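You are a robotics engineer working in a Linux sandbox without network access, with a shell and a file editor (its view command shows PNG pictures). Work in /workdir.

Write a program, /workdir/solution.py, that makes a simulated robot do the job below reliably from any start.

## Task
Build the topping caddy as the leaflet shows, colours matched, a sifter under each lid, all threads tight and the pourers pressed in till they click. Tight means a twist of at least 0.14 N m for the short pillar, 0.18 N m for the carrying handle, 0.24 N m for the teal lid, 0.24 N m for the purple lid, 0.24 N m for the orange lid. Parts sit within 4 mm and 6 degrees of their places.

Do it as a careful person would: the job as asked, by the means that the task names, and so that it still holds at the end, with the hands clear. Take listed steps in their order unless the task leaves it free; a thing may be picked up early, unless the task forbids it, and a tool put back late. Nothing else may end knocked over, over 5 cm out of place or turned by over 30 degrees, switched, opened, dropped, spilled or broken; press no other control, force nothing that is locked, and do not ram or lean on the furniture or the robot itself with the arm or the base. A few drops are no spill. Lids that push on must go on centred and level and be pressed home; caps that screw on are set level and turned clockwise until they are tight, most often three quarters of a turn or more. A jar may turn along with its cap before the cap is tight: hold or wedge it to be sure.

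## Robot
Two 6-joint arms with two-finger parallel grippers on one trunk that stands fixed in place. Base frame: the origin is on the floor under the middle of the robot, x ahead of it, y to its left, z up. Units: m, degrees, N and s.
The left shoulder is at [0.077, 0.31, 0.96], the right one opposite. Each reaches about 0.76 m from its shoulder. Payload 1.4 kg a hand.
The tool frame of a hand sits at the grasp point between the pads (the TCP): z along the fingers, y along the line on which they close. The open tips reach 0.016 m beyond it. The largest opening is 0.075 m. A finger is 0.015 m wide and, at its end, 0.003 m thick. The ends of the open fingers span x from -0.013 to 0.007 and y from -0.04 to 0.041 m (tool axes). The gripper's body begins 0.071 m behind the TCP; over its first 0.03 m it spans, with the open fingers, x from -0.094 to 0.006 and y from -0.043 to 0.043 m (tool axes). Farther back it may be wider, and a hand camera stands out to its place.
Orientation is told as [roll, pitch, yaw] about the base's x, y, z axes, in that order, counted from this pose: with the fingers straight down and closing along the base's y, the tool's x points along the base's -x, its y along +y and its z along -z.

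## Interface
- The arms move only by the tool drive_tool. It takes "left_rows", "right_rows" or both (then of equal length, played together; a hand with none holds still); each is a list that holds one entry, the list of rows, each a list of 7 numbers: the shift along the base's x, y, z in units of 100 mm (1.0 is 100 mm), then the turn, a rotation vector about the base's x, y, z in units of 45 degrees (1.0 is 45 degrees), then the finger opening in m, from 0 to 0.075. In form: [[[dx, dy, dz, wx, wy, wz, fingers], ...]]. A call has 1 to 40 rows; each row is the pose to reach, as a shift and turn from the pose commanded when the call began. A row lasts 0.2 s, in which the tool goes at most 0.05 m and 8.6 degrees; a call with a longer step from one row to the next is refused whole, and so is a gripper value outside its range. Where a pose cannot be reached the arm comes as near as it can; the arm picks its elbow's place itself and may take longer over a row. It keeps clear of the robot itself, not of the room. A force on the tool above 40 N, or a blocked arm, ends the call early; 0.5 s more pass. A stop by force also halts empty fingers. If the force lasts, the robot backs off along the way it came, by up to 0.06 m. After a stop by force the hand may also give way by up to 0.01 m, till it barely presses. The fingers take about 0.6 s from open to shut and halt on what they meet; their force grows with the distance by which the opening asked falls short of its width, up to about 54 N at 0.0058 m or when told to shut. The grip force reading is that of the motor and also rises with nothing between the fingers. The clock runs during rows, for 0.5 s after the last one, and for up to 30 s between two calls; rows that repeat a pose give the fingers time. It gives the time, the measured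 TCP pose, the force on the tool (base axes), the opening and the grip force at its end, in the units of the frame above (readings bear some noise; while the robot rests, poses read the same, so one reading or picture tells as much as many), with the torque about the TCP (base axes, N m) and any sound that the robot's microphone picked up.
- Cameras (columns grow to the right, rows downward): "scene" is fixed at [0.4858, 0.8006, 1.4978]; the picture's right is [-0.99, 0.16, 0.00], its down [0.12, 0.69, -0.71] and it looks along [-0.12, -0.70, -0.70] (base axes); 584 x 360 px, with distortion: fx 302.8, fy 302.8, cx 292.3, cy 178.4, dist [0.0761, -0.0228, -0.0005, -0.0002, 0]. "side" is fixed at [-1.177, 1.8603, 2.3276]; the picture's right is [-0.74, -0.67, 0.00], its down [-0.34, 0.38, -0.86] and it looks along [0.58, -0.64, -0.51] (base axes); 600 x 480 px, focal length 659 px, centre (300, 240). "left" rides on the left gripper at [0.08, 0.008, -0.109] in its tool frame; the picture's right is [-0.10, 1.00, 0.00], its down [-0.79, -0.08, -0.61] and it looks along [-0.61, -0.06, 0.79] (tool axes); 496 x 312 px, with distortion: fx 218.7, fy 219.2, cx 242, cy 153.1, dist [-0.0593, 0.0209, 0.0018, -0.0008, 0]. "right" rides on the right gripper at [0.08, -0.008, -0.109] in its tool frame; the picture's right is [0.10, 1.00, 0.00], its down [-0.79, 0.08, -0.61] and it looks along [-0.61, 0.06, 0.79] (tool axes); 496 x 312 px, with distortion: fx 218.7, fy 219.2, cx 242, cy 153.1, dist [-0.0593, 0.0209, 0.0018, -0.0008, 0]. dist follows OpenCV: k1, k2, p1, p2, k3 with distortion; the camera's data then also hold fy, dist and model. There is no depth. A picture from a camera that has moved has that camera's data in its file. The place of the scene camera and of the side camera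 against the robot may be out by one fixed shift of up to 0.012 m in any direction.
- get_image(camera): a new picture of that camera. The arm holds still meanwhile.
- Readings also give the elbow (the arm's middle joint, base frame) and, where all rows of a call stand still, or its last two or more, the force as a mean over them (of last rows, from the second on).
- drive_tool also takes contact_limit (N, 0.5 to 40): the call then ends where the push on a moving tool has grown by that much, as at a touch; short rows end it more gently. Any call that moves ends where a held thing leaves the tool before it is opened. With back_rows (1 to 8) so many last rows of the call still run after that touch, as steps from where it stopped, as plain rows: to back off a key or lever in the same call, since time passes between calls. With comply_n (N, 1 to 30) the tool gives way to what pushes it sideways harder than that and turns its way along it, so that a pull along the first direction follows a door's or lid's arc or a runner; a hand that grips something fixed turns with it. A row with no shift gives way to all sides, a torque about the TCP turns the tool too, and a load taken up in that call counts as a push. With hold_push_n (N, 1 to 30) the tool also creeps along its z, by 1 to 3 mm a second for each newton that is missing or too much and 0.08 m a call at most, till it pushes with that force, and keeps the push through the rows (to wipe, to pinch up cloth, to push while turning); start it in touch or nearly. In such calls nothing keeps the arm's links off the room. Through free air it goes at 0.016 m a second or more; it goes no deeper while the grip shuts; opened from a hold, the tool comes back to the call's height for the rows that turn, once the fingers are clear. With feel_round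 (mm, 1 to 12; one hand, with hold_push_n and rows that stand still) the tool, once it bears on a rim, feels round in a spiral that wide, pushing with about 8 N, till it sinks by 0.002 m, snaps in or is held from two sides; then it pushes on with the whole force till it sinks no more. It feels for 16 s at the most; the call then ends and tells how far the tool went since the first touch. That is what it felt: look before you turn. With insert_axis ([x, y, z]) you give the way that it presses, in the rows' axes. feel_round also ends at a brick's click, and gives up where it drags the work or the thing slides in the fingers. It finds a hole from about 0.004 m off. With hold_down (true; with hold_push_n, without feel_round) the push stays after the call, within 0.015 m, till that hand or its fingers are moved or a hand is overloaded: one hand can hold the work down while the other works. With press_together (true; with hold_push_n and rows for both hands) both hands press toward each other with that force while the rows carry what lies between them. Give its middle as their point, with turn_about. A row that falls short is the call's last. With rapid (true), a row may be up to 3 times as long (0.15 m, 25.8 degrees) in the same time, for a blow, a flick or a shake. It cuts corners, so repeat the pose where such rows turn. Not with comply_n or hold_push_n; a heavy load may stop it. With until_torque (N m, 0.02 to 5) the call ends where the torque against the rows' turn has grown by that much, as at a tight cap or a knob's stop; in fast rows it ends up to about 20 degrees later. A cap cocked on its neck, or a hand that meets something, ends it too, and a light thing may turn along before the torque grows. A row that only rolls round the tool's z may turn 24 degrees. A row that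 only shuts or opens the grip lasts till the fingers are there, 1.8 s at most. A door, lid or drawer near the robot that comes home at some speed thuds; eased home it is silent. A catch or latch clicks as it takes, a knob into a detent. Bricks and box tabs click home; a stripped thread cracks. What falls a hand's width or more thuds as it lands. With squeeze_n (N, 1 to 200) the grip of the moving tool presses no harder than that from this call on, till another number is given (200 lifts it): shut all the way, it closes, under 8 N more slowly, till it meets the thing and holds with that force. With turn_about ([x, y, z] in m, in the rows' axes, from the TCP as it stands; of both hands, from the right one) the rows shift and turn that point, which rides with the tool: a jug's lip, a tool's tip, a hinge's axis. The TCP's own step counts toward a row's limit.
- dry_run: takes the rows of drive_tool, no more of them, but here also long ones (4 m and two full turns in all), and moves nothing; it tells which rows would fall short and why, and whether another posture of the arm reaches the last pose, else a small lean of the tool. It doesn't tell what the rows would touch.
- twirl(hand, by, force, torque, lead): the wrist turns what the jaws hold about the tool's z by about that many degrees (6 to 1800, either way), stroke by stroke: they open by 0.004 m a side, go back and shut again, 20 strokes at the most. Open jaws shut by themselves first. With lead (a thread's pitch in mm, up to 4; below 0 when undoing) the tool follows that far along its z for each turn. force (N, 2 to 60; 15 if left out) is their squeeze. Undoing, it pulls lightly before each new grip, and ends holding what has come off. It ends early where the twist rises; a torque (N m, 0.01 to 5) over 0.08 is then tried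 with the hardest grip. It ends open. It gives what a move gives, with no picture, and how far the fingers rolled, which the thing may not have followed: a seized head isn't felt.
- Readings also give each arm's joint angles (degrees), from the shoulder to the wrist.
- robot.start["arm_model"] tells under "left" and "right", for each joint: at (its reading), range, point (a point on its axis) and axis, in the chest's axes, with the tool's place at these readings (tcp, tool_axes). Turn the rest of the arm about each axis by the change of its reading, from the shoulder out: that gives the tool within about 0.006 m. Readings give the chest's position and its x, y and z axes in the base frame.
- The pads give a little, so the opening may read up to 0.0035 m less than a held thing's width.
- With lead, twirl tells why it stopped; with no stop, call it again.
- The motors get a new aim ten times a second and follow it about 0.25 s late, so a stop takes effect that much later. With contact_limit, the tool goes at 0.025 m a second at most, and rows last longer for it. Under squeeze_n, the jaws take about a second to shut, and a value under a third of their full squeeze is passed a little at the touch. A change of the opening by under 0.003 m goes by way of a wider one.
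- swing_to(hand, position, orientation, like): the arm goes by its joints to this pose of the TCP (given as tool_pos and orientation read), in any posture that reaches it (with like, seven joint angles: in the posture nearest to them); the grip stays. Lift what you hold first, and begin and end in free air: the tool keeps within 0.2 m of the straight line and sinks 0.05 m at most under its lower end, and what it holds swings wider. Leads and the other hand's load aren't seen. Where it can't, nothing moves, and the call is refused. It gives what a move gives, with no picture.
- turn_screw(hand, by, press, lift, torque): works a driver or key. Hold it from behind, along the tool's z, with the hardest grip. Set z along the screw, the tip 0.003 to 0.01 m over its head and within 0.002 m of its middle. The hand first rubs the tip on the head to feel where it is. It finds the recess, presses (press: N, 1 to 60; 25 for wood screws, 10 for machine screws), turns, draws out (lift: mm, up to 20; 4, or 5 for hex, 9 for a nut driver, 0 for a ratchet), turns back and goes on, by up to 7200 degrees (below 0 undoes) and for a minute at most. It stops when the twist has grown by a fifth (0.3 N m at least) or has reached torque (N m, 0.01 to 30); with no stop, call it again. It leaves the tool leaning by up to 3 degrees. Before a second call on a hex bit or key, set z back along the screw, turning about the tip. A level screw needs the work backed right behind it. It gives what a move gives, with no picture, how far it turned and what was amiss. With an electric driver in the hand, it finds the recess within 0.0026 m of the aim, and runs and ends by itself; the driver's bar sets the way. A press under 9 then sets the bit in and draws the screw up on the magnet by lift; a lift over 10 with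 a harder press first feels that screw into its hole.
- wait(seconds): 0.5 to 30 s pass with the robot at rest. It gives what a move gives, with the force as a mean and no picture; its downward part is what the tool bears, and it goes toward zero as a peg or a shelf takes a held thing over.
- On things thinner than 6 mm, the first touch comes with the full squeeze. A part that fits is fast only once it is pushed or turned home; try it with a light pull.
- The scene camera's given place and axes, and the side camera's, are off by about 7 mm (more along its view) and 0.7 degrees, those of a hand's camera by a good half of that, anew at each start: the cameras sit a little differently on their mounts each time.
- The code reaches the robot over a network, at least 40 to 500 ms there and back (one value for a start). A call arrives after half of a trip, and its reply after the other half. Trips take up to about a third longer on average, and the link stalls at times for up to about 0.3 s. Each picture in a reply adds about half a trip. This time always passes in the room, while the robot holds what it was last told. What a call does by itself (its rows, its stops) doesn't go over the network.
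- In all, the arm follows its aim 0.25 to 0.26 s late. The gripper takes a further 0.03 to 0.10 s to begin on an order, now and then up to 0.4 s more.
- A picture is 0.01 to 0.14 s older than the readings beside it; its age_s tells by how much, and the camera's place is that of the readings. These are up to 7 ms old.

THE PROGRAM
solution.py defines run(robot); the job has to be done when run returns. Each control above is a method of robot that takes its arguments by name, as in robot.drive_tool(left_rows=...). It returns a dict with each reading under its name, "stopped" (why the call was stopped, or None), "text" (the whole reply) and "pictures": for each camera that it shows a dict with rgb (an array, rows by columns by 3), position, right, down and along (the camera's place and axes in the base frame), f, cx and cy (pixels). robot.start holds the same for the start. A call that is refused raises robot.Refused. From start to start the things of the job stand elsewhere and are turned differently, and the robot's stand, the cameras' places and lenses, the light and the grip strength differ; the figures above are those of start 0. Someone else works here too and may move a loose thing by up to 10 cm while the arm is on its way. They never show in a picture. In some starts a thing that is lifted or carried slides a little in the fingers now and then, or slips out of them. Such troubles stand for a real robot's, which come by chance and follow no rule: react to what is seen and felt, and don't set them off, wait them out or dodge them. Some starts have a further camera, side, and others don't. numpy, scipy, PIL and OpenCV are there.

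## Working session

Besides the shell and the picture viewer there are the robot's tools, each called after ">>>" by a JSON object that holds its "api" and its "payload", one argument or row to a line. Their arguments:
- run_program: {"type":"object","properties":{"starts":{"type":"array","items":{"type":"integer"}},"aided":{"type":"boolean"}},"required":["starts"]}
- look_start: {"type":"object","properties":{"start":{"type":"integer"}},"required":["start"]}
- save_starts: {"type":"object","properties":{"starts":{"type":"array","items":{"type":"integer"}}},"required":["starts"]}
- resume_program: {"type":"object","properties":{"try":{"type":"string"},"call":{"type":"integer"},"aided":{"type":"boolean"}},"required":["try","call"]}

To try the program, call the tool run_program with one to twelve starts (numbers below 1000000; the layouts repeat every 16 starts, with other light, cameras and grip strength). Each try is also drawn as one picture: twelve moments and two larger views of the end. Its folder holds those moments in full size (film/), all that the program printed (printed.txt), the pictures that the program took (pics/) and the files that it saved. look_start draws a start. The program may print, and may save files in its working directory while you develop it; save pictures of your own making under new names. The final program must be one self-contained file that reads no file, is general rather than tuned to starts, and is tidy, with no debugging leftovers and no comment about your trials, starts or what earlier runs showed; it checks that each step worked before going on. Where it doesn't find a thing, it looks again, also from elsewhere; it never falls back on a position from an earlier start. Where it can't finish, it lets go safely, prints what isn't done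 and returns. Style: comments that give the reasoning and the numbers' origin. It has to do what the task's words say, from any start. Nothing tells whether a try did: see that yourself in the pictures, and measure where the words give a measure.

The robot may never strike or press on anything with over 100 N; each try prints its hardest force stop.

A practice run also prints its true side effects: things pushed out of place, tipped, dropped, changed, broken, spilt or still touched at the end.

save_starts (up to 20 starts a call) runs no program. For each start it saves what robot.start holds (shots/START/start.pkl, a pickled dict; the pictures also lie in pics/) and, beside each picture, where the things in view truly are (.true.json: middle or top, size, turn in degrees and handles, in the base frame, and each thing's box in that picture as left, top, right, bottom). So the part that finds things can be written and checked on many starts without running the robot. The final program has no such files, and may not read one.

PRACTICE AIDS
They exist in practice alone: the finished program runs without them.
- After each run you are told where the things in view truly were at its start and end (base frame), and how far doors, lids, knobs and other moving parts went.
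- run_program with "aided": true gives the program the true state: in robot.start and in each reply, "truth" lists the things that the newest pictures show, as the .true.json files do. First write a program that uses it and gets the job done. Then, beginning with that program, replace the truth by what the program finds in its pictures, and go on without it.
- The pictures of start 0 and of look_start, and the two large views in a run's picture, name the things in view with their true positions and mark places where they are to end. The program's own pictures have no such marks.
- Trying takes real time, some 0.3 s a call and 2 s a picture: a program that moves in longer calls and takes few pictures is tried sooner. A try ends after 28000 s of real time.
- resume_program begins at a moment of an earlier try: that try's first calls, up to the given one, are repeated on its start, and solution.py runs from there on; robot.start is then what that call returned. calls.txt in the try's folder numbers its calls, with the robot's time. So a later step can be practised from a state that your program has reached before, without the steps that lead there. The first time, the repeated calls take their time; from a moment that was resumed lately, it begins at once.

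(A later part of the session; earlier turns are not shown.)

>>> {"api": "run_program", "payload": {
  "starts": [97,98,99,100,101,102,103,104,105,106,107,108],
  "aided": true
}}

```text
start 97: the program ran to its end; ended at 1960 s after 801 calls; force stops 0; side effects: none; picture: runs/045_start97/film.png
truly, at the start (base frame, m): caddy base middle [0.513, 0.073, 0.757], turned -94.0 degrees; guard plate middle [0.595, 0.353, 0.751], turned -102.0 degrees; green cruet middle [0.616, -0.225, 0.807], turned -117.0 degrees; red cruet middle [0.632, -0.351, 0.807], turned -82.0 degrees; yellow cruet middle [0.673, -0.06, 0.807], turned -86.0 degrees; teal shaker middle [0.43, 0.373, 0.784], turned -73.0 degrees; sifter insert middle [0.336, 0.276, 0.749], turned -91.0 degrees; purple shaker middle [0.428, 0.464, 0.784], turned -95.0 degrees; sifter insert middle [0.345, 0.343, 0.749], turned -82.0 degrees; orange shaker middle [0.418, 0.255, 0.784], turned -80.0 degrees; sifter insert middle [0.354, 0.454, 0.749], turned -67.0 degrees; short pillar middle [0.432, -0.108, 0.768], turned -56.0 degrees; carrying handle middle [0.535, -0.32, 0.813], turned -90.0 degrees; green pourer middle [0.535, -0.26, 0.776], turned -90.0 degrees; red pourer middle [0.535, -0.14, 0.776], turned -90.0 degrees; yellow pourer middle [0.535, -0.2, 0.776], turned -90.0 degrees
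truly, at the end (base frame, m): caddy base middle [0.422, -0.012, 0.757], turned -102.0 degrees; guard plate middle [0.423, -0.012, 0.801], turned -102.0 degrees; green cruet middle [0.488, 0.053, 0.819], turned -40.0 degrees; red cruet middle [0.473, -0.024, 0.819], turned 94.0 degrees; yellow cruet middle [0.455, -0.1, 0.819], turned -83.0 degrees; teal shaker middle [0.389, 0.076, 0.796], turned -26.0 degrees; sifter insert middle [0.39, 0.076, 0.841], turned -72.0 degrees; purple shaker middle [0.373, -0.002, 0.796], turned -4.0 degrees; sifter insert middle [0.373, -0.002, 0.841], turned -49.0 degrees; orange shaker middle [0.355, -0.077, 0.796], turned -4.0 degrees; sifter insert middle [0.355, -0.077, 0.841], turned -90.0 degrees; short pillar middle [0.422, -0.012, 0.793], turned -36.0 degrees; carrying handle middle [0.422, -0.012, 0.879], turned -57.0 degrees; green pourer middle [0.488, 0.053, 0.903], turned -54.0 degrees; red pourer middle [0.473, -0.024, 0.903], turned -97.0 degrees; yellow pourer middle [0.455, -0.1, 0.903], turned -74.0 degrees
ok

start 98: the program ran to its end; ended at 1734 s after 775 calls; force stops 0; side effects: none; picture: runs/045_start98/film.png
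truly, at the start (base frame, m): caddy base middle [0.498, 0.074, 0.757], turned -106.0 degrees; guard plate middle [0.595, 0.382, 0.751], turned -89.0 degrees; green cruet middle [0.635, -0.225, 0.807], turned -134.0 degrees; red cruet middle [0.733, -0.268, 0.807], turned -112.0 degrees; yellow cruet middle [0.622, -0.125, 0.807], turned -127.0 degrees; teal shaker middle [0.454, 0.342, 0.784], turned -66.0 degrees; sifter insert middle [0.347, 0.252, 0.749], turned -101.0 degrees; purple shaker middle [0.455, 0.497, 0.784], turned -71.0 degrees; sifter insert middle [0.346, 0.35, 0.749], turned -58.0 degrees; orange shaker middle [0.423, 0.265, 0.784], turned -69.0 degrees; sifter insert middle [0.373, 0.464, 0.749], turned -47.0 degrees; short pillar middle [0.331, -0.119, 0.768], turned -54.0 degrees; carrying handle middle [0.535, -0.32, 0.813], turned -90.0 degrees; green pourer middle [0.535, -0.26, 0.776], turned -90.0 degrees; red pourer middle [0.535, -0.14, 0.776], turned -90.0 degrees; yellow pourer middle [0.535, -0.2, 0.776], turned -90.0 degrees
truly, at the end (base frame, m): caddy base middle [0.43, 0.019, 0.757], turned -99.0 degrees; guard plate middle [0.43, 0.019, 0.801], turned -99.0 degrees; green cruet middle [0.493, 0.087, 0.819], turned -84.0 degrees; red cruet middle [0.48, 0.011, 0.819], turned -18.0 degrees; yellow cruet middle [0.468, -0.067, 0.819], turned -114.0 degrees; teal shaker middle [0.393, 0.104, 0.796], turned 4.0 degrees; sifter insert middle [0.38, 0.028, 0.841], turned 50.0 degrees; purple shaker middle [0.38, 0.027, 0.796], turned 74.0 degrees; sifter insert middle [0.367, -0.049, 0.841], turned -60.0 degrees; orange shaker middle [0.366, -0.049, 0.796], turned -7.0 degrees; short pillar middle [0.43, 0.019, 0.793], turned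 -19.0 degrees; carrying handle middle [0.43, 0.019, 0.879], turned -35.0 degrees; green pourer middle [0.493, 0.087, 0.903], turned -53.0 degrees; red pourer middle [0.48, 0.011, 0.903], turned -87.0 degrees; yellow pourer middle [0.468, -0.067, 0.903], turned -72.0 degrees; teal lid middle [0.393, 0.104, 0.842], turned -83.0 degrees
ok

start 99: the program ran to its end; ended at 1715 s after 828 calls; force stops 0; side effects: none; picture: runs/045_start99/film.png
truly, at the start (base frame, m): caddy base middle [0.544, 0.056, 0.757], turned -96.0 degrees; guard plate middle [0.605, 0.382, 0.751], turned -102.0 degrees; green cruet middle [0.719, -0.193, 0.807], turned -79.0 degrees; red cruet middle [0.686, -0.305, 0.807], turned -125.0 degrees; yellow cruet middle [0.641, -0.134, 0.807], turned -110.0 degrees; teal shaker middle [0.427, 0.346, 0.784], turned -64.0 degrees; sifter insert middle [0.381, 0.177, 0.749], turned -104.0 degrees; purple shaker middle [0.431, 0.43, 0.784], turned -56.0 degrees; sifter insert middle [0.353, 0.35, 0.749], turned -70.0 degrees; orange shaker middle [0.44, 0.252, 0.784], turned -34.0 degrees; sifter insert middle [0.352, 0.443, 0.749], turned -52.0 degrees; short pillar middle [0.363, -0.129, 0.768], turned -117.0 degrees; carrying handle middle [0.535, -0.32, 0.813], turned -90.0 degrees; green pourer middle [0.535, -0.26, 0.776], turned -90.0 degrees; red pourer middle [0.535, -0.14, 0.776], turned -90.0 degrees; yellow pourer middle [0.535, -0.2, 0.776], turned -90.0 degrees
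truly, at the end (base frame, m): caddy base middle [0.422, 0.011, 0.757], turned -99.0 degrees; guard plate middle [0.422, 0.01, 0.801], turned -99.0 degrees; green cruet middle [0.484, 0.08, 0.819], turned -76.0 degrees; red cruet middle [0.473, 0.003, 0.819], turned 16.0 degrees; yellow cruet middle [0.462, -0.075, 0.819], turned -97.0 degrees; teal shaker middle [0.384, 0.095, 0.796], turned -7.0 degrees; sifter insert middle [0.372, 0.017, 0.841], turned 26.0 degrees; purple shaker middle [0.372, 0.018, 0.796], turned 73.0 degrees; sifter insert middle [0.357, -0.058, 0.841], turned -68.0 degrees; orange shaker middle [0.358, -0.058, 0.796], turned 43.0 degrees; sifter insert middle [0.384, 0.095, 0.841], turned -53.0 degrees; short pillar middle [0.422, 0.011, 0.793], turned -66.0 degrees; carrying handle middle [0.422, 0.011, 0.879], turned -34.0 degrees; green pourer middle [0.484, 0.08, 0.903], turned -53.0 degrees; red pourer middle [0.473, 0.003, 0.903], turned -72.0 degrees; yellow pourer middle [0.462, -0.075, 0.903], turned -72.0 degrees
ok

start 100: the program ran to its end; ended at 1798 s after 817 calls; force stops 0; side effects: none; picture: runs/045_start100/film.png
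truly, at the start (base frame, m): caddy base middle [0.478, 0.076, 0.757], turned -89.0 degrees; guard plate middle [0.604, 0.366, 0.751], turned -95.0 degrees; green cruet middle [0.628, -0.234, 0.807], turned -107.0 degrees; red cruet middle [0.746, -0.199, 0.807], turned -98.0 degrees; yellow cruet middle [0.67, -0.054, 0.807], turned -109.0 degrees; teal shaker middle [0.443, 0.371, 0.784], turned -62.0 degrees; sifter insert middle [0.341, 0.209, 0.749], turned -100.0 degrees; purple shaker middle [0.431, 0.472, 0.784], turned -62.0 degrees; sifter insert middle [0.359, 0.339, 0.749], turned -62.0 degrees; orange shaker middle [0.428, 0.249, 0.784], turned -69.0 degrees; sifter insert middle [0.343, 0.42, 0.749], turned -61.0 degrees; short pillar middle [0.371, -0.129, 0.768], turned -57.0 degrees; carrying handle middle [0.535, -0.32, 0.813], turned -90.0 degrees; green pourer middle [0.535, -0.26, 0.776], turned -90.0 degrees; red pourer middle [0.535, -0.14, 0.776], turned -90.0 degrees; yellow pourer middle [0.535, -0.2, 0.776], turned -90.0 degrees
truly, at the end (base frame, m): caddy base middle [0.423, -0.017, 0.757], turned -102.0 degrees; guard plate middle [0.424, -0.018, 0.801], turned -102.0 degrees; green cruet middle [0.492, 0.047, 0.819], turned -27.0 degrees; red cruet middle [0.474, -0.029, 0.819], turned 10.0 degrees; yellow cruet middle [0.457, -0.106, 0.819], turned -104.0 degrees; teal shaker middle [0.39, 0.071, 0.796], turned 28.0 degrees; sifter insert middle [0.374, -0.007, 0.841], turned 5.0 degrees; purple shaker middle [0.374, -0.007, 0.796], turned 27.0 degrees; sifter insert middle [0.357, -0.081, 0.841], turned -87.0 degrees; orange shaker middle [0.356, -0.081, 0.796], turned -13.0 degrees; sifter insert middle [0.39, 0.071, 0.841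], turned -65.0 degrees; short pillar middle [0.423, -0.017, 0.793], turned -43.0 degrees; carrying handle middle [0.423, -0.017, 0.879], turned -50.0 degrees; green pourer middle [0.492, 0.047, 0.903], turned -54.0 degrees; red pourer middle [0.474, -0.029, 0.903], turned -98.0 degrees; yellow pourer middle [0.457, -0.106, 0.903], turned -75.0 degrees
ok

start 101: the program ran to its end; ended at 1799 s after 815 calls; force stops 0; side effects: none; picture: runs/045_start101/film.png
truly, at the start (base frame, m): caddy base middle [0.552, 0.108, 0.757], turned -94.0 degrees; guard plate middle [0.593, 0.453, 0.751], turned -83.0 degrees; green cruet middle [0.61, -0.173, 0.807], turned -95.0 degrees; red cruet middle [0.675, -0.268, 0.807], turned -104.0 degrees; yellow cruet middle [0.637, -0.089, 0.807], turned -102.0 degrees; teal shaker middle [0.446, 0.388, 0.784], turned -85.0 degrees; sifter insert middle [0.465, 0.282, 0.749], turned -90.0 degrees; purple shaker middle [0.44, 0.507, 0.784], turned -57.0 degrees; sifter insert middle [0.404, 0.317, 0.749], turned -91.0 degrees; orange shaker middle [0.397, 0.214, 0.784], turned -86.0 degrees; sifter insert middle [0.351, 0.468, 0.749], turned -32.0 degrees; short pillar middle [0.475, -0.064, 0.768], turned -82.0 degrees; carrying handle middle [0.535, -0.27, 0.813], turned -90.0 degrees; green pourer middle [0.535, -0.21, 0.776], turned -90.0 degrees; red pourer middle [0.535, -0.09, 0.776], turned -90.0 degrees; yellow pourer middle [0.535, -0.15, 0.776], turned -90.0 degrees
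truly, at the end (base frame, m): caddy base middle [0.425, 0.012, 0.757], turned -103.0 degrees; guard plate middle [0.426, 0.012, 0.801], turned -103.0 degrees; green cruet middle [0.492, 0.078, 0.819], turned -22.0 degrees; red cruet middle [0.475, 0.002, 0.819], turned 26.0 degrees; yellow cruet middle [0.457, -0.076, 0.819], turned -94.0 degrees; teal shaker middle [0.393, 0.1, 0.796], turned 9.0 degrees; sifter insert middle [0.376, 0.024, 0.841], turned 36.0 degrees; purple shaker middle [0.376, 0.024, 0.796], turned 66.0 degrees; sifter insert middle [0.356, -0.052, 0.841], turned -82.0 degrees; orange shaker middle [0.356, -0.052, 0.796], turned 21.0 degrees; sifter insert middle [0.392, 0.1, 0.841], turned -36.0 degrees; short pillar middle [0.425, 0.012, 0.793], turned -68.0 degrees; carrying handle middle [0.425, 0.012, 0.879], turned -42.0 degrees; green pourer middle [0.492, 0.078, 0.903], turned -60.0 degrees; red pourer middle [0.475, 0.002, 0.903], turned -101.0 degrees; yellow pourer middle [0.457, -0.076, 0.903], turned -78.0 degrees
ok

start 102: the program ran to its end; ended at 1707 s after 797 calls; force stops 0; side effects: none; picture: runs/045_start102/film.png
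truly, at the start (base frame, m): caddy base middle [0.509, 0.08, 0.757], turned -94.0 degrees; guard plate middle [0.615, 0.353, 0.751], turned -100.0 degrees; green cruet middle [0.634, -0.236, 0.807], turned -87.0 degrees; red cruet middle [0.604, -0.367, 0.807], turned -145.0 degrees; yellow cruet middle [0.66, -0.137, 0.807], turned -86.0 degrees; teal shaker middle [0.438, 0.367, 0.784], turned -47.0 degrees; sifter insert middle [0.376, 0.258, 0.749], turned -102.0 degrees; purple shaker middle [0.43, 0.476, 0.784], turned -67.0 degrees; sifter insert middle [0.344, 0.335, 0.749], turned -65.0 degrees; orange shaker middle [0.452, 0.271, 0.784], turned -61.0 degrees; sifter insert middle [0.345, 0.464, 0.749], turned -60.0 degrees; short pillar middle [0.421, -0.101, 0.768], turned -58.0 degrees; carrying handle middle [0.535, -0.32, 0.813], turned -90.0 degrees; green pourer middle [0.535, -0.26, 0.776], turned -90.0 degrees; red pourer middle [0.535, -0.14, 0.776], turned -90.0 degrees; yellow pourer middle [0.535, -0.2, 0.776], turned -90.0 degrees
truly, at the end (base frame, m): caddy base middle [0.423, -0.009, 0.757], turned -99.0 degrees; guard plate middle [0.424, -0.009, 0.801], turned -99.0 degrees; green cruet middle [0.486, 0.059, 0.819], turned -52.0 degrees; red cruet middle [0.473, -0.018, 0.819], turned 31.0 degrees; yellow cruet middle [0.46, -0.095, 0.819], turned -76.0 degrees; teal shaker middle [0.386, 0.075, 0.796], turned 97.0 degrees; sifter insert middle [0.37, -0.001, 0.841], turned -1.0 degrees; purple shaker middle [0.37, -0.002, 0.796], turned 20.0 degrees; sifter insert middle [0.361, -0.076, 0.841], turned -88.0 degrees; orange shaker middle [0.36, -0.076, 0.796], turned -29.0 degrees; sifter insert middle [0.386, 0.076, 0.841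], turned -15.0 degrees; carrying handle middle [0.423, -0.009, 0.879], turned -29.0 degrees; green pourer middle [0.486, 0.059, 0.903], turned -55.0 degrees; red pourer middle [0.473, -0.018, 0.903], turned -90.0 degrees; yellow pourer middle [0.46, -0.095, 0.903], turned -75.0 degrees; teal lid middle [0.386, 0.075, 0.842], turned 67.0 degrees
ok

start 103: the program ran to its end; ended at 1485 s after 591 calls; force stops 0; side effects: none; picture: runs/045_start103/film.png
truly, at the start (base frame, m): caddy base middle [0.544, 0.068, 0.757], turned -107.0 degrees; guard plate middle [0.624, 0.365, 0.751], turned -88.0 degrees; green cruet middle [0.617, -0.211, 0.807], turned -108.0 degrees; red cruet middle [0.632, -0.334, 0.807], turned -95.0 degrees; yellow cruet middle [0.647, -0.129, 0.807], turned -108.0 degrees; teal shaker middle [0.458, 0.353, 0.784], turned -95.0 degrees; sifter insert middle [0.349, 0.22, 0.749], turned -73.0 degrees; purple shaker middle [0.463, 0.426, 0.784], turned -75.0 degrees; sifter insert middle [0.345, 0.304, 0.749], turned -67.0 degrees; orange shaker middle [0.438, 0.278, 0.784], turned -52.0 degrees; sifter insert middle [0.37, 0.443, 0.749], turned -28.0 degrees; short pillar middle [0.366, -0.156, 0.768], turned -59.0 degrees; carrying handle middle [0.535, -0.32, 0.813], turned -90.0 degrees; green pourer middle [0.535, -0.26, 0.776], turned -90.0 degrees; red pourer middle [0.535, -0.14, 0.776], turned -90.0 degrees; yellow pourer middle [0.535, -0.2, 0.776], turned -90.0 degrees
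truly, at the end (base frame, m): caddy base middle [0.425, -0.001, 0.767], turned -111.0 degrees; guard plate middle [0.624, 0.365, 0.751], turned -88.0 degrees; green cruet middle [0.617, -0.211, 0.807], turned -108.0 degrees; red cruet middle [0.632, -0.334, 0.807], turned -95.0 degrees; yellow cruet middle [0.647, -0.129, 0.807], turned -108.0 degrees; teal shaker middle [0.458, 0.353, 0.784], turned -95.0 degrees; sifter insert middle [0.349, 0.22, 0.749], turned -73.0 degrees; purple shaker middle [0.463, 0.426, 0.784], turned -75.0 degrees; sifter insert middle [0.345, 0.304, 0.749], turned -67.0 degrees; orange shaker middle [0.438, 0.278, 0.784], turned -52.0 degrees; sifter insert middle [0.37, 0.443, 0.749], turned -28.0 degrees; short pillar middle [0.425, 0.001, 0.802], turned -6.0 degrees; carrying handle middle [0.535, -0.32, 0.813], turned -90.0 degrees; green pourer middle [0.535, -0.26, 0.776], turned -90.0 degrees; red pourer middle [0.535, -0.14, 0.776], turned -90.0 degrees; yellow pourer middle [0.535, -0.2, 0.776], turned -90.0 degrees
RuntimeError('stopped at step 1')

start 104: the program ran to its end; ended at 1639 s after 805 calls; force stops 0; side effects: none; picture: runs/045_start104/film.png
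truly, at the start (base frame, m): caddy base middle [0.494, 0.07, 0.757], turned -110.0 degrees; guard plate middle [0.578, 0.355, 0.751], turned -87.0 degrees; green cruet middle [0.684, -0.219, 0.807], turned -134.0 degrees; red cruet middle [0.649, -0.297, 0.807], turned -107.0 degrees; yellow cruet middle [0.645, -0.127, 0.807], turned -106.0 degrees; teal shaker middle [0.446, 0.375, 0.784], turned -90.0 degrees; sifter insert middle [0.345, 0.254, 0.749], turned -99.0 degrees; purple shaker middle [0.43, 0.45, 0.784], turned -70.0 degrees; sifter insert middle [0.349, 0.324, 0.749], turned -47.0 degrees; orange shaker middle [0.435, 0.286, 0.784], turned -73.0 degrees; sifter insert middle [0.353, 0.436, 0.749], turned -33.0 degrees; short pillar middle [0.436, -0.101, 0.768], turned -96.0 degrees; carrying handle middle [0.535, -0.32, 0.813], turned -90.0 degrees; green pourer middle [0.535, -0.26, 0.776], turned -90.0 degrees; red pourer middle [0.535, -0.14, 0.776], turned -90.0 degrees; yellow pourer middle [0.535, -0.2, 0.776], turned -90.0 degrees
truly, at the end (base frame, m): caddy base middle [0.425, -0.021, 0.757], turned -107.0 degrees; guard plate middle [0.425, -0.021, 0.801], turned -107.0 degrees; green cruet middle [0.499, 0.038, 0.819], turned -119.0 degrees; red cruet middle [0.474, -0.038, 0.819], turned 43.0 degrees; yellow cruet middle [0.45, -0.112, 0.819], turned -96.0 degrees; teal shaker middle [0.4, 0.07, 0.796], turned 57.0 degrees; sifter insert middle [0.376, -0.006, 0.841], turned -26.0 degrees; purple shaker middle [0.376, -0.006, 0.796], turned -12.0 degrees; sifter insert middle [0.352, -0.078, 0.841], turned -60.0 degrees; orange shaker middle [0.352, -0.079, 0.796], turned -56.0 degrees; short pillar middle [0.425, -0.021,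 0.793], turned -91.0 degrees; carrying handle middle [0.425, -0.021, 0.879], turned -33.0 degrees; green pourer middle [0.499, 0.038, 0.903], turned -13.0 degrees; red pourer middle [0.474, -0.038, 0.903], turned -114.0 degrees; yellow pourer middle [0.45, -0.112, 0.903], turned -76.0 degrees; teal lid middle [0.4, 0.07, 0.842], turned 63.0 degrees
ok

start 105: the program ran to its end; ended at 1766 s after 812 calls; force stops 0; side effects: none; picture: runs/045_start105/film.png
truly, at the start (base frame, m): caddy base middle [0.543, 0.012, 0.757], turned -87.0 degrees; guard plate middle [0.625, 0.279, 0.751], turned -85.0 degrees; green cruet middle [0.608, -0.256, 0.807], turned -98.0 degrees; red cruet middle [0.605, -0.368, 0.807], turned -107.0 degrees; yellow cruet middle [0.665, -0.17, 0.807], turned -136.0 degrees; teal shaker middle [0.48, 0.309, 0.784], turned -88.0 degrees; sifter insert middle [0.336, 0.092, 0.749], turned -85.0 degrees; purple shaker middle [0.461, 0.379, 0.784], turned -85.0 degrees; sifter insert middle [0.345, 0.192, 0.749], turned -54.0 degrees; orange shaker middle [0.438, 0.225, 0.784], turned -58.0 degrees; sifter insert middle [0.375, 0.352, 0.749], turned -57.0 degrees; short pillar middle [0.41, -0.104, 0.768], turned -72.0 degrees; carrying handle middle [0.535, -0.37, 0.813], turned -90.0 degrees; green pourer middle [0.535, -0.31, 0.776], turned -90.0 degrees; red pourer middle [0.535, -0.19, 0.776], turned -90.0 degrees; yellow pourer middle [0.535, -0.25, 0.776], turned -90.0 degrees
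truly, at the end (base frame, m): caddy base middle [0.429, -0.038, 0.757], turned -110.0 degrees; guard plate middle [0.429, -0.038, 0.801], turned -111.0 degrees; green cruet middle [0.505, 0.017, 0.819], turned -23.0 degrees; red cruet middle [0.477, -0.055, 0.819], turned 69.0 degrees; yellow cruet middle [0.449, -0.129, 0.819], turned -124.0 degrees; teal shaker middle [0.409, 0.053, 0.796], turned 14.0 degrees; sifter insert middle [0.382, -0.02, 0.841], turned 43.0 degrees; purple shaker middle [0.382, -0.02, 0.796], turned 73.0 degrees; sifter insert middle [0.353, -0.091, 0.841], turned -17.0 degrees; orange shaker middle [0.353, -0.092, 0.796], turned 31.0 degrees; sifter insert middle [0.409, 0.053, 0.841], turned -38.0 degrees; carrying handle middle [0.429, -0.038, 0.879], turned -51.0 degrees; green pourer middle [0.505, 0.017, 0.903], turned -54.0 degrees; red pourer middle [0.477, -0.055, 0.903], turned -103.0 degrees; yellow pourer middle [0.449, -0.129, 0.903], turned -73.0 degrees; teal lid middle [0.409, 0.053, 0.842], turned -115.0 degrees
ok

start 106: the program ran to its end; ended at 1845 s after 826 calls; force stops 0; side effects: none; picture: runs/045_start106/film.png
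truly, at the start (base frame, m): caddy base middle [0.534, 0.025, 0.757], turned -102.0 degrees; guard plate middle [0.62, 0.331, 0.751], turned -71.0 degrees; green cruet middle [0.63, -0.276, 0.807], turned -123.0 degrees; red cruet middle [0.725, -0.362, 0.807], turned -109.0 degrees; yellow cruet middle [0.657, -0.159, 0.807], turned -108.0 degrees; teal shaker middle [0.433, 0.305, 0.784], turned -67.0 degrees; sifter insert middle [0.349, 0.191, 0.749], turned -96.0 degrees; purple shaker middle [0.452, 0.439, 0.784], turned -95.0 degrees; sifter insert middle [0.358, 0.266, 0.749], turned -97.0 degrees; orange shaker middle [0.42, 0.2, 0.784], turned -82.0 degrees; sifter insert middle [0.364, 0.419, 0.749], turned -52.0 degrees; short pillar middle [0.363, -0.127, 0.768], turned -76.0 degrees; carrying handle middle [0.535, -0.37, 0.813], turned -90.0 degrees; green pourer middle [0.535, -0.31, 0.776], turned -90.0 degrees; red pourer middle [0.535, -0.19, 0.776], turned -90.0 degrees; yellow pourer middle [0.535, -0.25, 0.776], turned -90.0 degrees
truly, at the end (base frame, m): caddy base middle [0.431, -0.023, 0.757], turned -102.0 degrees; guard plate middle [0.431, -0.022, 0.801], turned -103.0 degrees; green cruet middle [0.499, 0.043, 0.819], turned -28.0 degrees; red cruet middle [0.483, -0.033, 0.819], turned 19.0 degrees; yellow cruet middle [0.463, -0.111, 0.819], turned -96.0 degrees; teal shaker middle [0.397, 0.065, 0.796], turned 28.0 degrees; sifter insert middle [0.382, -0.01, 0.841], turned 53.0 degrees; purple shaker middle [0.381, -0.01, 0.796], turned 46.0 degrees; sifter insert middle [0.363, -0.086, 0.841], turned -112.0 degrees; orange shaker middle [0.363, -0.086, 0.796], turned -18.0 degrees; sifter insert middle [0.397, 0.065, 0.841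], turned 10.0 degrees; carrying handle middle [0.431, -0.023, 0.879], turned -50.0 degrees; green pourer middle [0.499, 0.043, 0.903], turned -50.0 degrees; red pourer middle [0.483, -0.033, 0.903], turned -78.0 degrees; yellow pourer middle [0.463, -0.111, 0.903], turned -71.0 degrees; teal lid middle [0.397, 0.065, 0.842], turned 91.0 degrees
ok

start 107: the program ran to its end; ended at 2185 s after 892 calls; force stops 0; side effects: none; picture: runs/045_start107/film.png
truly, at the start (base frame, m): caddy base middle [0.506, 0.072, 0.757], turned -99.0 degrees; guard plate middle [0.586, 0.386, 0.751], turned -81.0 degrees; green cruet middle [0.632, -0.233, 0.807], turned -100.0 degrees; red cruet middle [0.756, -0.21, 0.807], turned -140.0 degrees; yellow cruet middle [0.674, -0.041, 0.807], turned -120.0 degrees; teal shaker middle [0.431, 0.337, 0.784], turned -76.0 degrees; sifter insert middle [0.329, 0.248, 0.749], turned -87.0 degrees; purple shaker middle [0.431, 0.461, 0.784], turned -74.0 degrees; sifter insert middle [0.349, 0.332, 0.749], turned -56.0 degrees; orange shaker middle [0.43, 0.26, 0.784], turned -64.0 degrees; sifter insert middle [0.354, 0.434, 0.749], turned -46.0 degrees; short pillar middle [0.412, -0.1, 0.768], turned -78.0 degrees; carrying handle middle [0.535, -0.32, 0.813], turned -90.0 degrees; green pourer middle [0.535, -0.26, 0.776], turned -90.0 degrees; red pourer middle [0.535, -0.14, 0.776], turned -90.0 degrees; yellow pourer middle [0.535, -0.2, 0.776], turned -90.0 degrees
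truly, at the end (base frame, m): caddy base middle [0.418, -0.018, 0.757], turned -103.0 degrees; guard plate middle [0.419, -0.018, 0.801], turned -103.0 degrees; green cruet middle [0.486, 0.045, 0.819], turned -19.0 degrees; red cruet middle [0.467, -0.031, 0.819], turned -31.0 degrees; yellow cruet middle [0.449, -0.107, 0.819], turned -72.0 degrees; teal shaker middle [0.387, 0.07, 0.796], turned -3.0 degrees; purple shaker middle [0.369, -0.006, 0.796], turned 75.0 degrees; sifter insert middle [0.35, -0.083, 0.841], turned -96.0 degrees; orange shaker middle [0.35, -0.083, 0.796], turned -63.0 degrees; sifter insert middle [0.387, 0.07, 0.841], turned -26.0 degrees; short pillar middle [0.418, -0.018, 0.793], turned -23.0 degrees; carrying handle middle [0.418, -0.018, 0.879], turned -52.0 degrees; green pourer middle [0.486, 0.045, 0.903], turned -55.0 degrees; red pourer middle [0.467, -0.031, 0.903], turned -105.0 degrees; yellow pourer middle [0.449, -0.107, 0.903], turned -75.0 degrees; teal lid middle [0.387, 0.07, 0.842], turned 30.0 degrees
ok

start 108: the program ran to its end; ended at 1753 s after 850 calls; force stops 0; side effects: none; picture: runs/045_start108/film.png
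truly, at the start (base frame, m): caddy base middle [0.476, 0.074, 0.757], turned -79.0 degrees; guard plate middle [0.575, 0.355, 0.751], turned -88.0 degrees; green cruet middle [0.639, -0.204, 0.807], turned -124.0 degrees; red cruet middle [0.707, -0.306, 0.807], turned -125.0 degrees; yellow cruet middle [0.684, -0.114, 0.807], turned -142.0 degrees; teal shaker middle [0.44, 0.376, 0.784], turned -77.0 degrees; sifter insert middle [0.345, 0.263, 0.749], turned -101.0 degrees; purple shaker middle [0.429, 0.454, 0.784], turned -72.0 degrees; sifter insert middle [0.361, 0.357, 0.749], turned -81.0 degrees; orange shaker middle [0.432, 0.26, 0.784], turned -63.0 degrees; sifter insert middle [0.353, 0.43, 0.749], turned -50.0 degrees; short pillar middle [0.351, -0.155, 0.768], turned -70.0 degrees; carrying handle middle [0.535, -0.32, 0.813], turned -90.0 degrees; green pourer middle [0.535, -0.26, 0.776], turned -90.0 degrees; red pourer middle [0.535, -0.14, 0.776], turned -90.0 degrees; yellow pourer middle [0.535, -0.2, 0.776], turned -90.0 degrees
truly, at the end (base frame, m): caddy base middle [0.435, 0.042, 0.757], turned -103.0 degrees; guard plate middle [0.435, 0.042, 0.801], turned -103.0 degrees; green cruet middle [0.502, 0.106, 0.819], turned -89.0 degrees; red cruet middle [0.487, 0.029, 0.819], turned 11.0 degrees; yellow cruet middle [0.468, -0.046, 0.819], turned -128.0 degrees; teal shaker middle [0.403, 0.13, 0.796], turned 89.0 degrees; sifter insert middle [0.385, 0.054, 0.841], turned 15.0 degrees; purple shaker middle [0.385, 0.054, 0.796], turned 62.0 degrees; sifter insert middle [0.366, -0.023, 0.841], turned -77.0 degrees; orange shaker middle [0.366, -0.022, 0.796], turned 7.0 degrees; sifter insert middle [0.404, 0.13, 0.841],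 turned 21.0 degrees; short pillar middle [0.435, 0.042, 0.793], turned -61.0 degrees; carrying handle middle [0.435, 0.042, 0.879], turned -21.0 degrees; green pourer middle [0.502, 0.106, 0.903], turned -51.0 degrees; red pourer middle [0.487, 0.029, 0.903], turned -3.0 degrees; yellow pourer middle [0.468, -0.046, 0.903], turned -70.0 degrees
ok
```

```bash
cd /workdir; grep -E "DROP|TROUBLE|FATAL|giving up|SNAG|thud|crack|STOPPED|UNSETTLE|SLID" runs/045*/log.txt | cut -c6-190; grep -vE "stroke|twist|doubt" runs/045_start103/log.txt | cut -c1-170 | head -50
```

```text
045_start100/log.txt:[442]    STOPPED stopped in row 10 (left hand): the held thing left the tool; the commanded pose is now the measured one
045_start100/log.txt:[442] TROUBLE the teal shaker slipped out of the fingers
045_start101/log.txt:[32]    UNSETTLE base 395/412 s 5.2 [-3.8  4.1  2.4 -0.  -0.1  0.3]
045_start101/log.txt:[263]    UNSETTLE red cruet 64/68 s 5.6 [-3.8  0.1  2.  -1.5  0.3 -1.4]
045_start101/log.txt:[703]    UNSETTLE orange shaker 99/128 s 5.3 [-1.8 -4.  -3.6 -2.2  1.2  0.4]
045_start102/log.txt:[557]    SNAG purple shaker 35.1 err [0 1 7]t0 F [0.8, -1.6, -9.1]
045_start103/log.txt:[131]    UNSETTLE base 442/477 s 6.6 [  0.8   1.3  -1.    0.4  -0.3 -12.4]
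045_start103/log.txt:[132]    UNSETTLE base 446/476 s 7.5 [ -1.7  -2.    0.4  -3.1   2.9 -12.7]
045_start103/log.txt:[140] TROUBLE the base is not where it was put
045_start103/log.txt:[150]    UNSETTLE base 387/414 s 11.6 [-4.6 -3.   7.6 -1.5  0.1  0. ]
045_start103/log.txt:[156]    UNSETTLE base 370/395 s 14.1 [-1.3  4.5  7.3 -1.9  0.2 -0.1]
045_start103/log.txt:[177]    UNSETTLE pillar 52/54 s 5.0 [ 2.5 -4.4  8.2  0.2 -0.2  1. ]
045_start103/log.txt:[182]    UNSETTLE base 369/390 s 9.9 [-3.6  1.   6.  -1.3 -0.1  0. ]
045_start103/log.txt:[188]    UNSETTLE base 347/378 s 11.3 [ 0.4  5.1  6.  -1.4 -0.2  0.6]
045_start103/log.txt:[193]    UNSETTLE base 362/384 s 10.7 [ 1.4 -9.2  7.8 -1.2 -0.1 -0.2]
045_start103/log.txt:[209]    UNSETTLE pillar 50/54 s 5.5 [ 2.9 -0.9  6.6  0.5 -0.5  1. ]
045_start103/log.txt:[214]    UNSETTLE base 395/420 s 11.5 [-7.4  2.   5.4 -1.4 -0.1 -0.1]
045_start103/log.txt:[220]    UNSETTLE base 351/372 s 11.5 [ 1.5  1.3  6.3 -1.7 -0.4  0.4]
045_start103/log.txt:[221] TROUBLE not found: base
045_start103/log.txt:[228]    UNSETTLE base 315/416 s 9.6 [-2.6 -0.5  6.1 -1.1 -0.3  0.3]
045_start103/log.txt:[263]    UNSETTLE base 367/385 s 9.3 [ 1.2 -8.1  6.8 -1.  -0.2 -0.2]
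045_start103/log.txt:[284]    UNSETTLE base 410/447 s 10.8 [-6.4  1.   5.3 -1.5 -0.  -0.3]
045_start103/log.txt:[291] TROUBLE not found: base
045_start103/log.txt:[298]    UNSETTLE base 382/411 s 9.4 [-2.3 -0.   5.5 -1.1 -0.4  0. ]
045_start103/log.txt:[310]    UNSETTLE base 365/382 s 7.6 [ 2.9 -4.   6.1 -0.6 -0.4 -0.1]
045_start103/log.txt:[315]    UNSETTLE base 336/356 s 8.9 [-1.9  1.1  4.1 -1.2 -0.5 -0.1]
045_start103/log.txt:[321]    UNSETTLE base 337/357 s 11.1 [ 2.8  5.6  4.1 -1.4 -0.6  0.6]
045_start103/log.txt:[326]    UNSETTLE base 361/381 s 7.9 [ 1.4 -6.5  5.8 -0.8 -0.1 -0.2]
045_start103/log.txt:[337]    UNSETTLE base 403/443 s 10.0 [-4.5  0.3  5.2 -1.4 -0.1 -0.4]
045_start103/log.txt:[343]    UNSETTLE base 433/482 s 14.1 [ 2.9 -3.1  4.9 -2.4 -0.3  0. ]
045_start103/log.txt:[344] TROUBLE not found: base
045_start103/log.txt:[351]    UNSETTLE base 387/417 s 8.7 [-1.8  0.1  5.  -1.  -0.5  0. ]
045_start103/log.txt:[362]    UNSETTLE base 354/383 s 8.2 [ 0.1 -2.6  5.7 -0.8 -0.2 -0.1]
045_start103/log.txt:[375]    UNSETTLE base 316/414 s 8.0 [-1.7  2.9  4.1 -0.7 -0.5  0.5]
045_start103/log.txt:[386]    UNSETTLE base 371/383 s 7.1 [ 1.1 -6.2  5.  -0.8 -0.1 -0.1]
045_start103/log.txt:[397]    UNSETTLE base 408/442 s 10.0 [-4.3  0.   4.9 -1.4 -0.1 -0.4]
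045_start103/log.txt:[403]    UNSETTLE base 381/478 s 13.5 [ 4.  -2.1  4.5 -2.2 -0.4  0.4]
045_start103/log.txt:[404] TROUBLE not found: base
045_start103/log.txt:[411]    UNSETTLE base 391/416 s 8.2 [-1.4  0.3  4.6 -1.  -0.5  0.1]
045_start103/log.txt:[422]    UNSETTLE base 360/385 s 7.5 [-0.4 -2.   5.1 -0.7 -0.2 -0.1]
045_start103/log.txt:[441]    UNSETTLE base 339/357 s 10.9 [ 2.9  5.5  3.6 -1.4 -0.6  0.7]
045_start103/log.txt:[446]    UNSETTLE base 370/383 s 7.2 [ 1.2 -6.4  5.1 -0.8 -0.2 -0.2]
045_start103/log.txt:[470]    UNSETTLE base 346/363 s 6.8 [-5.  -4.8  3.  -0.9 -0.1 -0.2]
045_start103/log.txt:[471] TROUBLE not found: base
045_start103/log.txt:[478]    UNSETTLE base 379/405 s 8.2 [-0.9  1.   4.1 -1.  -0.6  0. ]
045_start103/log.txt:[489]    UNSETTLE base 353/381 s 7.2 [-0.6 -2.   4.9 -0.7 -0.2 -0.1]
045_start103/log.txt:[502]    UNSETTLE base 341/356 s 8.5 [-0.5  1.8  3.8 -1.1 -0.6 -0.1]
045_start103/log.txt:[508]    UNSETTLE base 337/354 s 11.3 [ 4.1  6.5  4.  -1.3 -0.7  0.7]
045_start103/log.txt:[513]    UNSETTLE base 372/386 s 6.3 [ 0.9 -5.9  4.3 -0.8 -0.1 -0.1]
045_start103/log.txt:[524]    UNSETTLE base 298/353 s 7.4 [-3.1  3.5  3.2 -0.6 -0.5  0.3]
045_start103/log.txt:[530]    UNSETTLE pillar 66/81 s 6.5 [-7.7 -0.5  7.6 -0.3  0.4 -0.8]
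045_start103/log.txt:[531] TROUBLE not found: base
045_start103/log.txt:[538]    UNSETTLE base 392/419 s 8.0 [-0.8  0.7  4.4 -0.9 -0.6  0.1]
045_start103/log.txt:[549]    UNSETTLE base 356/384 s 6.9 [-0.5 -1.9  4.7 -0.6 -0.2 -0.1]
045_start103/log.txt:[568]    UNSETTLE base 341/360 s 11.1 [ 4.2  6.3  3.6 -1.3 -0.7  0.6]
045_start103/log.txt:[573]    UNSETTLE base 372/381 s 6.1 [ 1.6 -4.8  4.6 -0.6 -0.2 -0.1]
045_start103/log.txt:[584]    UNSETTLE base 340/360 s 8.7 [-4.1  2.5  3.3 -0.8 -0.5 -0.2]
045_start103/log.txt:[590]    UNSETTLE base 425/473 s 13.8 [ 4.4 -1.6  4.3 -2.3 -0.4  0.2]
045_start103/log.txt:giving up: not found: base
045_start105/log.txt:[295]    SLID yellow cruet 0.70 0.90 [ -1.1  -0.1 -13.7  -0.5   1.4   1.1]
045_start105/log.txt:[371] TROUBLE the purple shaker has slid in the fingers
045_start106/log.txt:[25]    UNSETTLE handle 98/105 s 6.0 [ 5.  -2.1 -0.7 -1.  -1.9 -4.2]
045_start106/log.txt:[433] TROUBLE the teal shaker is not where it was
045_start107/log.txt:[119]    STOPPED stopped in row 7 (right hand): the held thing left the tool; the commanded pose is now the measured one
045_start107/log.txt:[119] TROUBLE the base slipped out of the fingers
045_start107/log.txt:[313]    STOPPED stopped in row 8 (right hand): the held thing left the tool; the commanded pose is now the measured one
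045_start107/log.txt:[313] TROUBLE the yellow cruet slipped out of the fingers
045_start107/log.txt:[447]    STOPPED stopped in row 13 (right hand): the held thing left the tool; the commanded pose is now the measured one
045_start107/log.txt:[447] TROUBLE the orange shaker slipped out of the fingers
045_start107/log.txt:[861]    SLID teal shaker 0.56 0.93 [  2.9  -6.9 -24.   -4.7  -2.5  -3.7]
045_start108/log.txt:[377]    SLID purple shaker 0.72 0.84 [-1.9  2.2  0.4  3.1  3.3 -8.2]
045_start108/log.txt:[577]    SNAG purple shaker 35.2 err [-2 0 7]t1 F [0.9, -1.0, -6.8]
045_start108/log.txt:[616] TROUBLE the orange lid is not where it was
045_start97/log.txt:[387]    UNSETTLE green pourer 43/49 s 5.5 [ 7.7 -2.2  2.6  0.3  3.   0.7]
045_start99/log.txt:[379] TROUBLE the purple shaker is not where it was
[6]    see l base 209/212 s 0.7 [-1.3 -1.6 -0.6 -0.   0.2  0. ]
[8]    see l base 211/219 s 0.7 [ 0.7 -0.7 -0.2 -0.  -0.1  0.1]
[14]    see l base 200/208 s 1.2 [ 0.4 -1.6 -0.4 -0.  -0.1  0. ]
[17]    see r base 350/360 s 0.0 [ 0.4 -0.3 -0.1  0.   0.   0. ]
[19]    see r base 183/191 s 1.0 [-1.8  0.5  2.1  0.2  0.   0. ]
[31]    see r base 260/266 s 1.1 [-0.7 -1.   0.5  0.1  0.   0. ]
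## checkpoint survey call 32 t=56.0
[32] score pillar 0.99
[32] plan pillar left h 19 lean 30 head -57 tilt 0
[34]    see l pillar 82/84 s 1.3 [-0.2  0.4 -0.1  0.3  0.1 -1.3]
[42]    see l base 445/454 s 1.3 [ 0.6  0.1  0.6 -0.   0.1  0. ]
[42]    see l pillar 60/63 s 1.1 [ 1.6 -0.3 -0.3 -0.1  0.6 -1.5]
[44]    see r base 387/395 s 0.8 [ 0.5  0.9  0.   0.1 -0.1  0. ]
[44]    see r pillar 10/10 s 0.6 [ 0.8  3.  -1.6 -0.2 -0.1 -0. ]
[51]    lowered pillar -0.3 [ 0.2 -0.   3.7] err [ 0 0 -1]t0 F [-2.1, 1.0, 0.3]
## checkpoint pillar_in call 51 t=91.3
[120]    see l base 493/498 s 1.4 [-1.4 -1.   0.1 -0.2  0.1 -1. ]
[120]    see l pillar 57/66 s 2.2 [ 3.6  3.1 -4.5  0.7  0.7  5.8]
[120] DONE pillar [-0.2 -0.2 -0. ] t0.1 [542  67 793] -5.0 0 [542  67 757] -108.0 0 [542  67 757] -108.0 0 wall 286 cpu 11
## checkpoint done1 call 120 t=301.8
[120] plan base right h 43 lean 38 head 44 tilt 0
[123]    see r base 437/443 s 0.5 [ 0.2  0.4 -0.1  0.   0.  -0. ]
[131]    see r pillar 45/48 s 1.3 [ 2.7  4.  -0.9  0.5 -0.1  0.3]
[131]    UNSETTLE base 442/477 s 6.6 [  0.8   1.3  -1.    0.4  -0.3 -12.4]
[131]    see r base 442/477 s 6.6 [  0.8   1.3  -1.    0.4  -0.3 -12.4]
[132]    see r pillar 46/49 s 0.7 [ 1.   1.3 -1.1  2.3 -1.6  0. ]
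[132]    UNSETTLE base 446/476 s 7.5 [ -1.7  -2.    0.4  -3.1   2.9 -12.7]
[132]    see r base 446/476 s 7.5 [ -1.7  -2.    0.4  -3.1   2.9 -12.7]
[136]    lowered base 12.7 [ 2.6  1.8 12.7] err [-5 -1 0]t4 F [-2.5, -0.3, -4.3]
the base is not where it was put; trying again
[140] TROUBLE the base is not where it was put
## checkpoint trouble140 call 140 t=333.0
[145]    guess base 430/453 tilt 4 [ 0.424 -0.008  0.757]
[150]    UNSETTLE base 387/414 s 11.6 [-4.6 -3.   7.6 -1.5  0.1  0. ]
[150]    see r base 387/414 s 11.0 [-4.5 -3.   7.6 -1.5  0.1  0. ]
[153]    guess base 372/469 tilt 3 [ 0.43  -0.009  0.757]
[156]    UNSETTLE base 370/395 s 14.1 [-1.3  4.5  7.3 -1.9  0.2 -0.1]
[156]    see r base 367/393 s 12.2 [-1.3  4.5  7.3 -2.   0.1 -0.1]
[159]    guess base 423/439 tilt 4 [ 0.422 -0.002  0.757]
[161]    see r base 185/402 s 4.0 [ 1.  -1.2  4.2 -0.  -0.4  0.2]
[175]    guess base 375/384 tilt 4 [0.417 0.004 0.757]
[177]    see r base 140/371 s 1.6 [-0.6 -0.7 -0.9 -0.2 -0.1 -0.1]
[177]    UNSETTLE pillar 52/54 s 5.0 [ 2.5 -4.4  8.2  0.2 -0.2  1. ]
[180]    guess base 435/455 tilt 4 [ 0.42  -0.008  0.757]
[182]    UNSETTLE base 369/390 s 9.9 [-3.6  1.   6.  -1.3 -0.1  0. ]
[182]    see r base 369/390 s 8.8 [-3.6  1.   6.  -1.3 -0.2  0. ]
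[185]    guess base 452/476 tilt 4 [ 0.412 -0.006  0.757]
[185]    guess base 453/476 tilt 4 [ 0.432 -0.032  0.757]
[188]    UNSETTLE base 347/378 s 11.3 [ 0.4  5.1  6.  -1.4 -0.2  0.6]
[188]    see r base 346/378 s 9.4 [ 0.5  5.1  6.  -1.4 -0.2  0.6]
```

View /workdir/runs/045_start103/film.png

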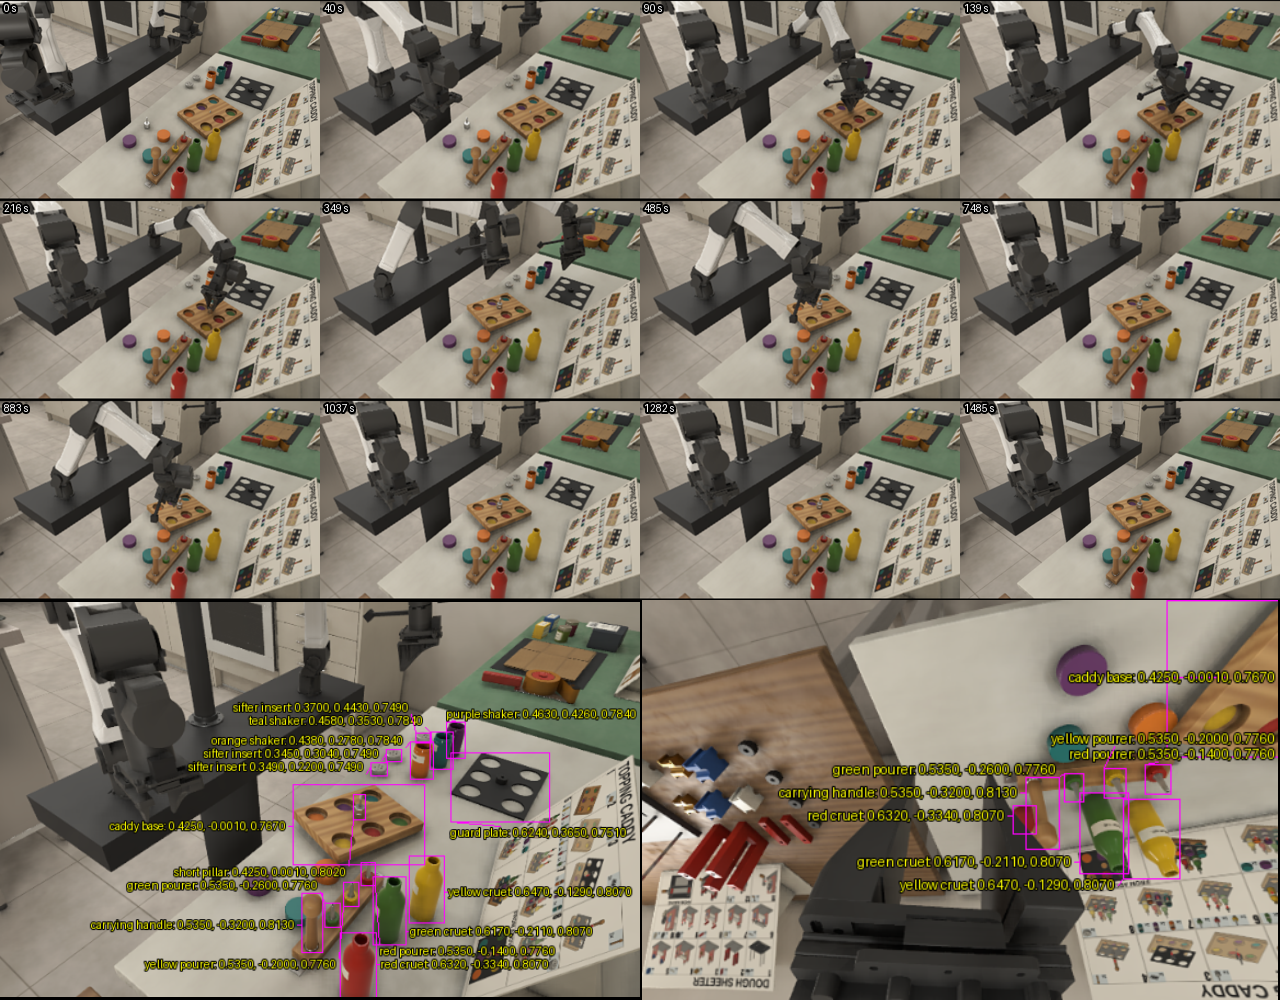

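```bash
cd /workdir; grep -B3 -A14 SNAG runs/045_start102/log.txt | cut -c1-150; grep -B2 -A12 "SLID" runs/045_start107/log.txt | cut -c1-150; grep -hE "meeting" runs/045*/log.txt | cut -c1-80 | awk '{print $3,$4,$5,$6,$7,$8,$9}' | column -c 200; grep -hE "BLOCKED" runs/045*/log.txt | awk '{print $3}' | sort | uniq -c
```

```text
[546] plan purple shaker right h 86 lean 45 head -9 tilt 0
[548]    see r base 27/27 s 1.2 [ 1.   0.5 -0.3 -0.  -0.  -0. ]
[548]    see r purple shaker 90/100 s 1.3 [ 1.3 -0.1 -1.5 -0.4 -0.2  0. ]
[557]    SNAG purple shaker 35.1 err [0 1 7]t0 F [0.8, -1.6, -9.1]
[560]    meeting 1.00 [ 0.369 -0.001  0.99 ] -75 170
[563]    see l purple shaker 84/86 s 0.4 [-0.1 -0.   0.1  0.4  0.1  0. ]
[567]    stroke 93 -0.08 [-2.3, 0.5, -2.0] STOP ? [ 373   -2 1033] 119.0 0
     twist 0.44 89.9 ? [ 366   -4 1032] 117.0 1 
     twist 0.56 87.2 ? [ 362   -5 1032] 116.0 1 
[575]    see l purple shaker 83/85 s 0.6 [-0.3 -0.2  0.1  0.2  0.2  0.1]
[578]    see r base 6/11 s 1.2 [ 0.8  0.8  0.8  0.1 -0.1 -0. ]
[578]    see r purple shaker 112/138 s 0.8 [ 0.6 -0.1 -0.5  0.2  0.2 -0.5]
    doubt 0.98 at 174
[587]    lowered closed shaker -0.7 [ 1.7 -0.9 -0.7] err [1 0 5]t0 F [-0.5, 0.0, 2.1]
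## checkpoint purple_shaker_in call 587 t=1268.5
[591]    see r base 45/49 s 0.7 [ 0.3  0.3  0.3 -0.1 -0.  -0.2]
[591]    see r purple shaker 86/98 s 2.3 [-1.1  0.3 -0.9  0.7  0.  -0. ]
[591] DONE purple shaker [-0.1 -1.6 -0.2] t0.3 [370  -2 796] 20.0 0 [423  -9 757] -99.0 0 [423  -9 757] -99.0 0 wall 1350 cpu 70
[848]    see l teal shaker 75/98 s 1.8 [ 0.2  0.3 -0.8 -0.   0.4 -0. ]
[858]    meeting 1.00 [0.33  0.    0.945] 75 240
[861]    SLID teal shaker 0.56 0.93 [  2.9  -6.9 -24.   -4.7  -2.5  -3.7]
[861]    see r teal shaker 110/121 s 2.4 [-0.5 -2.3 -0.8 -0.9  0.5 -2.6]
[865]    stroke -46 -0.03 [-0.8, -0.1, -1.0] STOP ? [327 -13 968] -2.0 4
     twist 0.42 -48.6 ? [331 -14 968] -4.0 4 
     twist 0.55 -51.0 ? [334 -15 968] -5.0 4 
[873]    see r teal shaker 107/113 s 2.8 [ 0.4 -2.2  0.8 -1.4  0.3 -1.1]
[876]    see l base 21/23 s 2.2 [-1.1 -1.1 -0.5 -0.   0.1  0.2]
[876]    see l teal shaker 128/145 s 2.2 [-1.3  0.4 -1.3 -0.4  0.4 -0.1]
    doubt 0.71 at 126
[884]    lowered closed shaker -0.6 [ 0.6  0.1 -0.6] err [-2 0 5]t1 F [0.1, -0.4, 2.3]
## checkpoint teal_shaker_in call 884 t=2167.2
[888]    see l base 14/14 s 0.6 [ 0.1 -0.2 -0.4  0.   0.   0.3]
[888]    see l teal shaker 89/94 s 2.7 [-0.5  2.4  0.5  0.1  1.   0. ]
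      5 closed
     13 cruet
      7 handle
     15 lid
      6 pillar
      2 plate
     22 shakerbash: column: command not found
```

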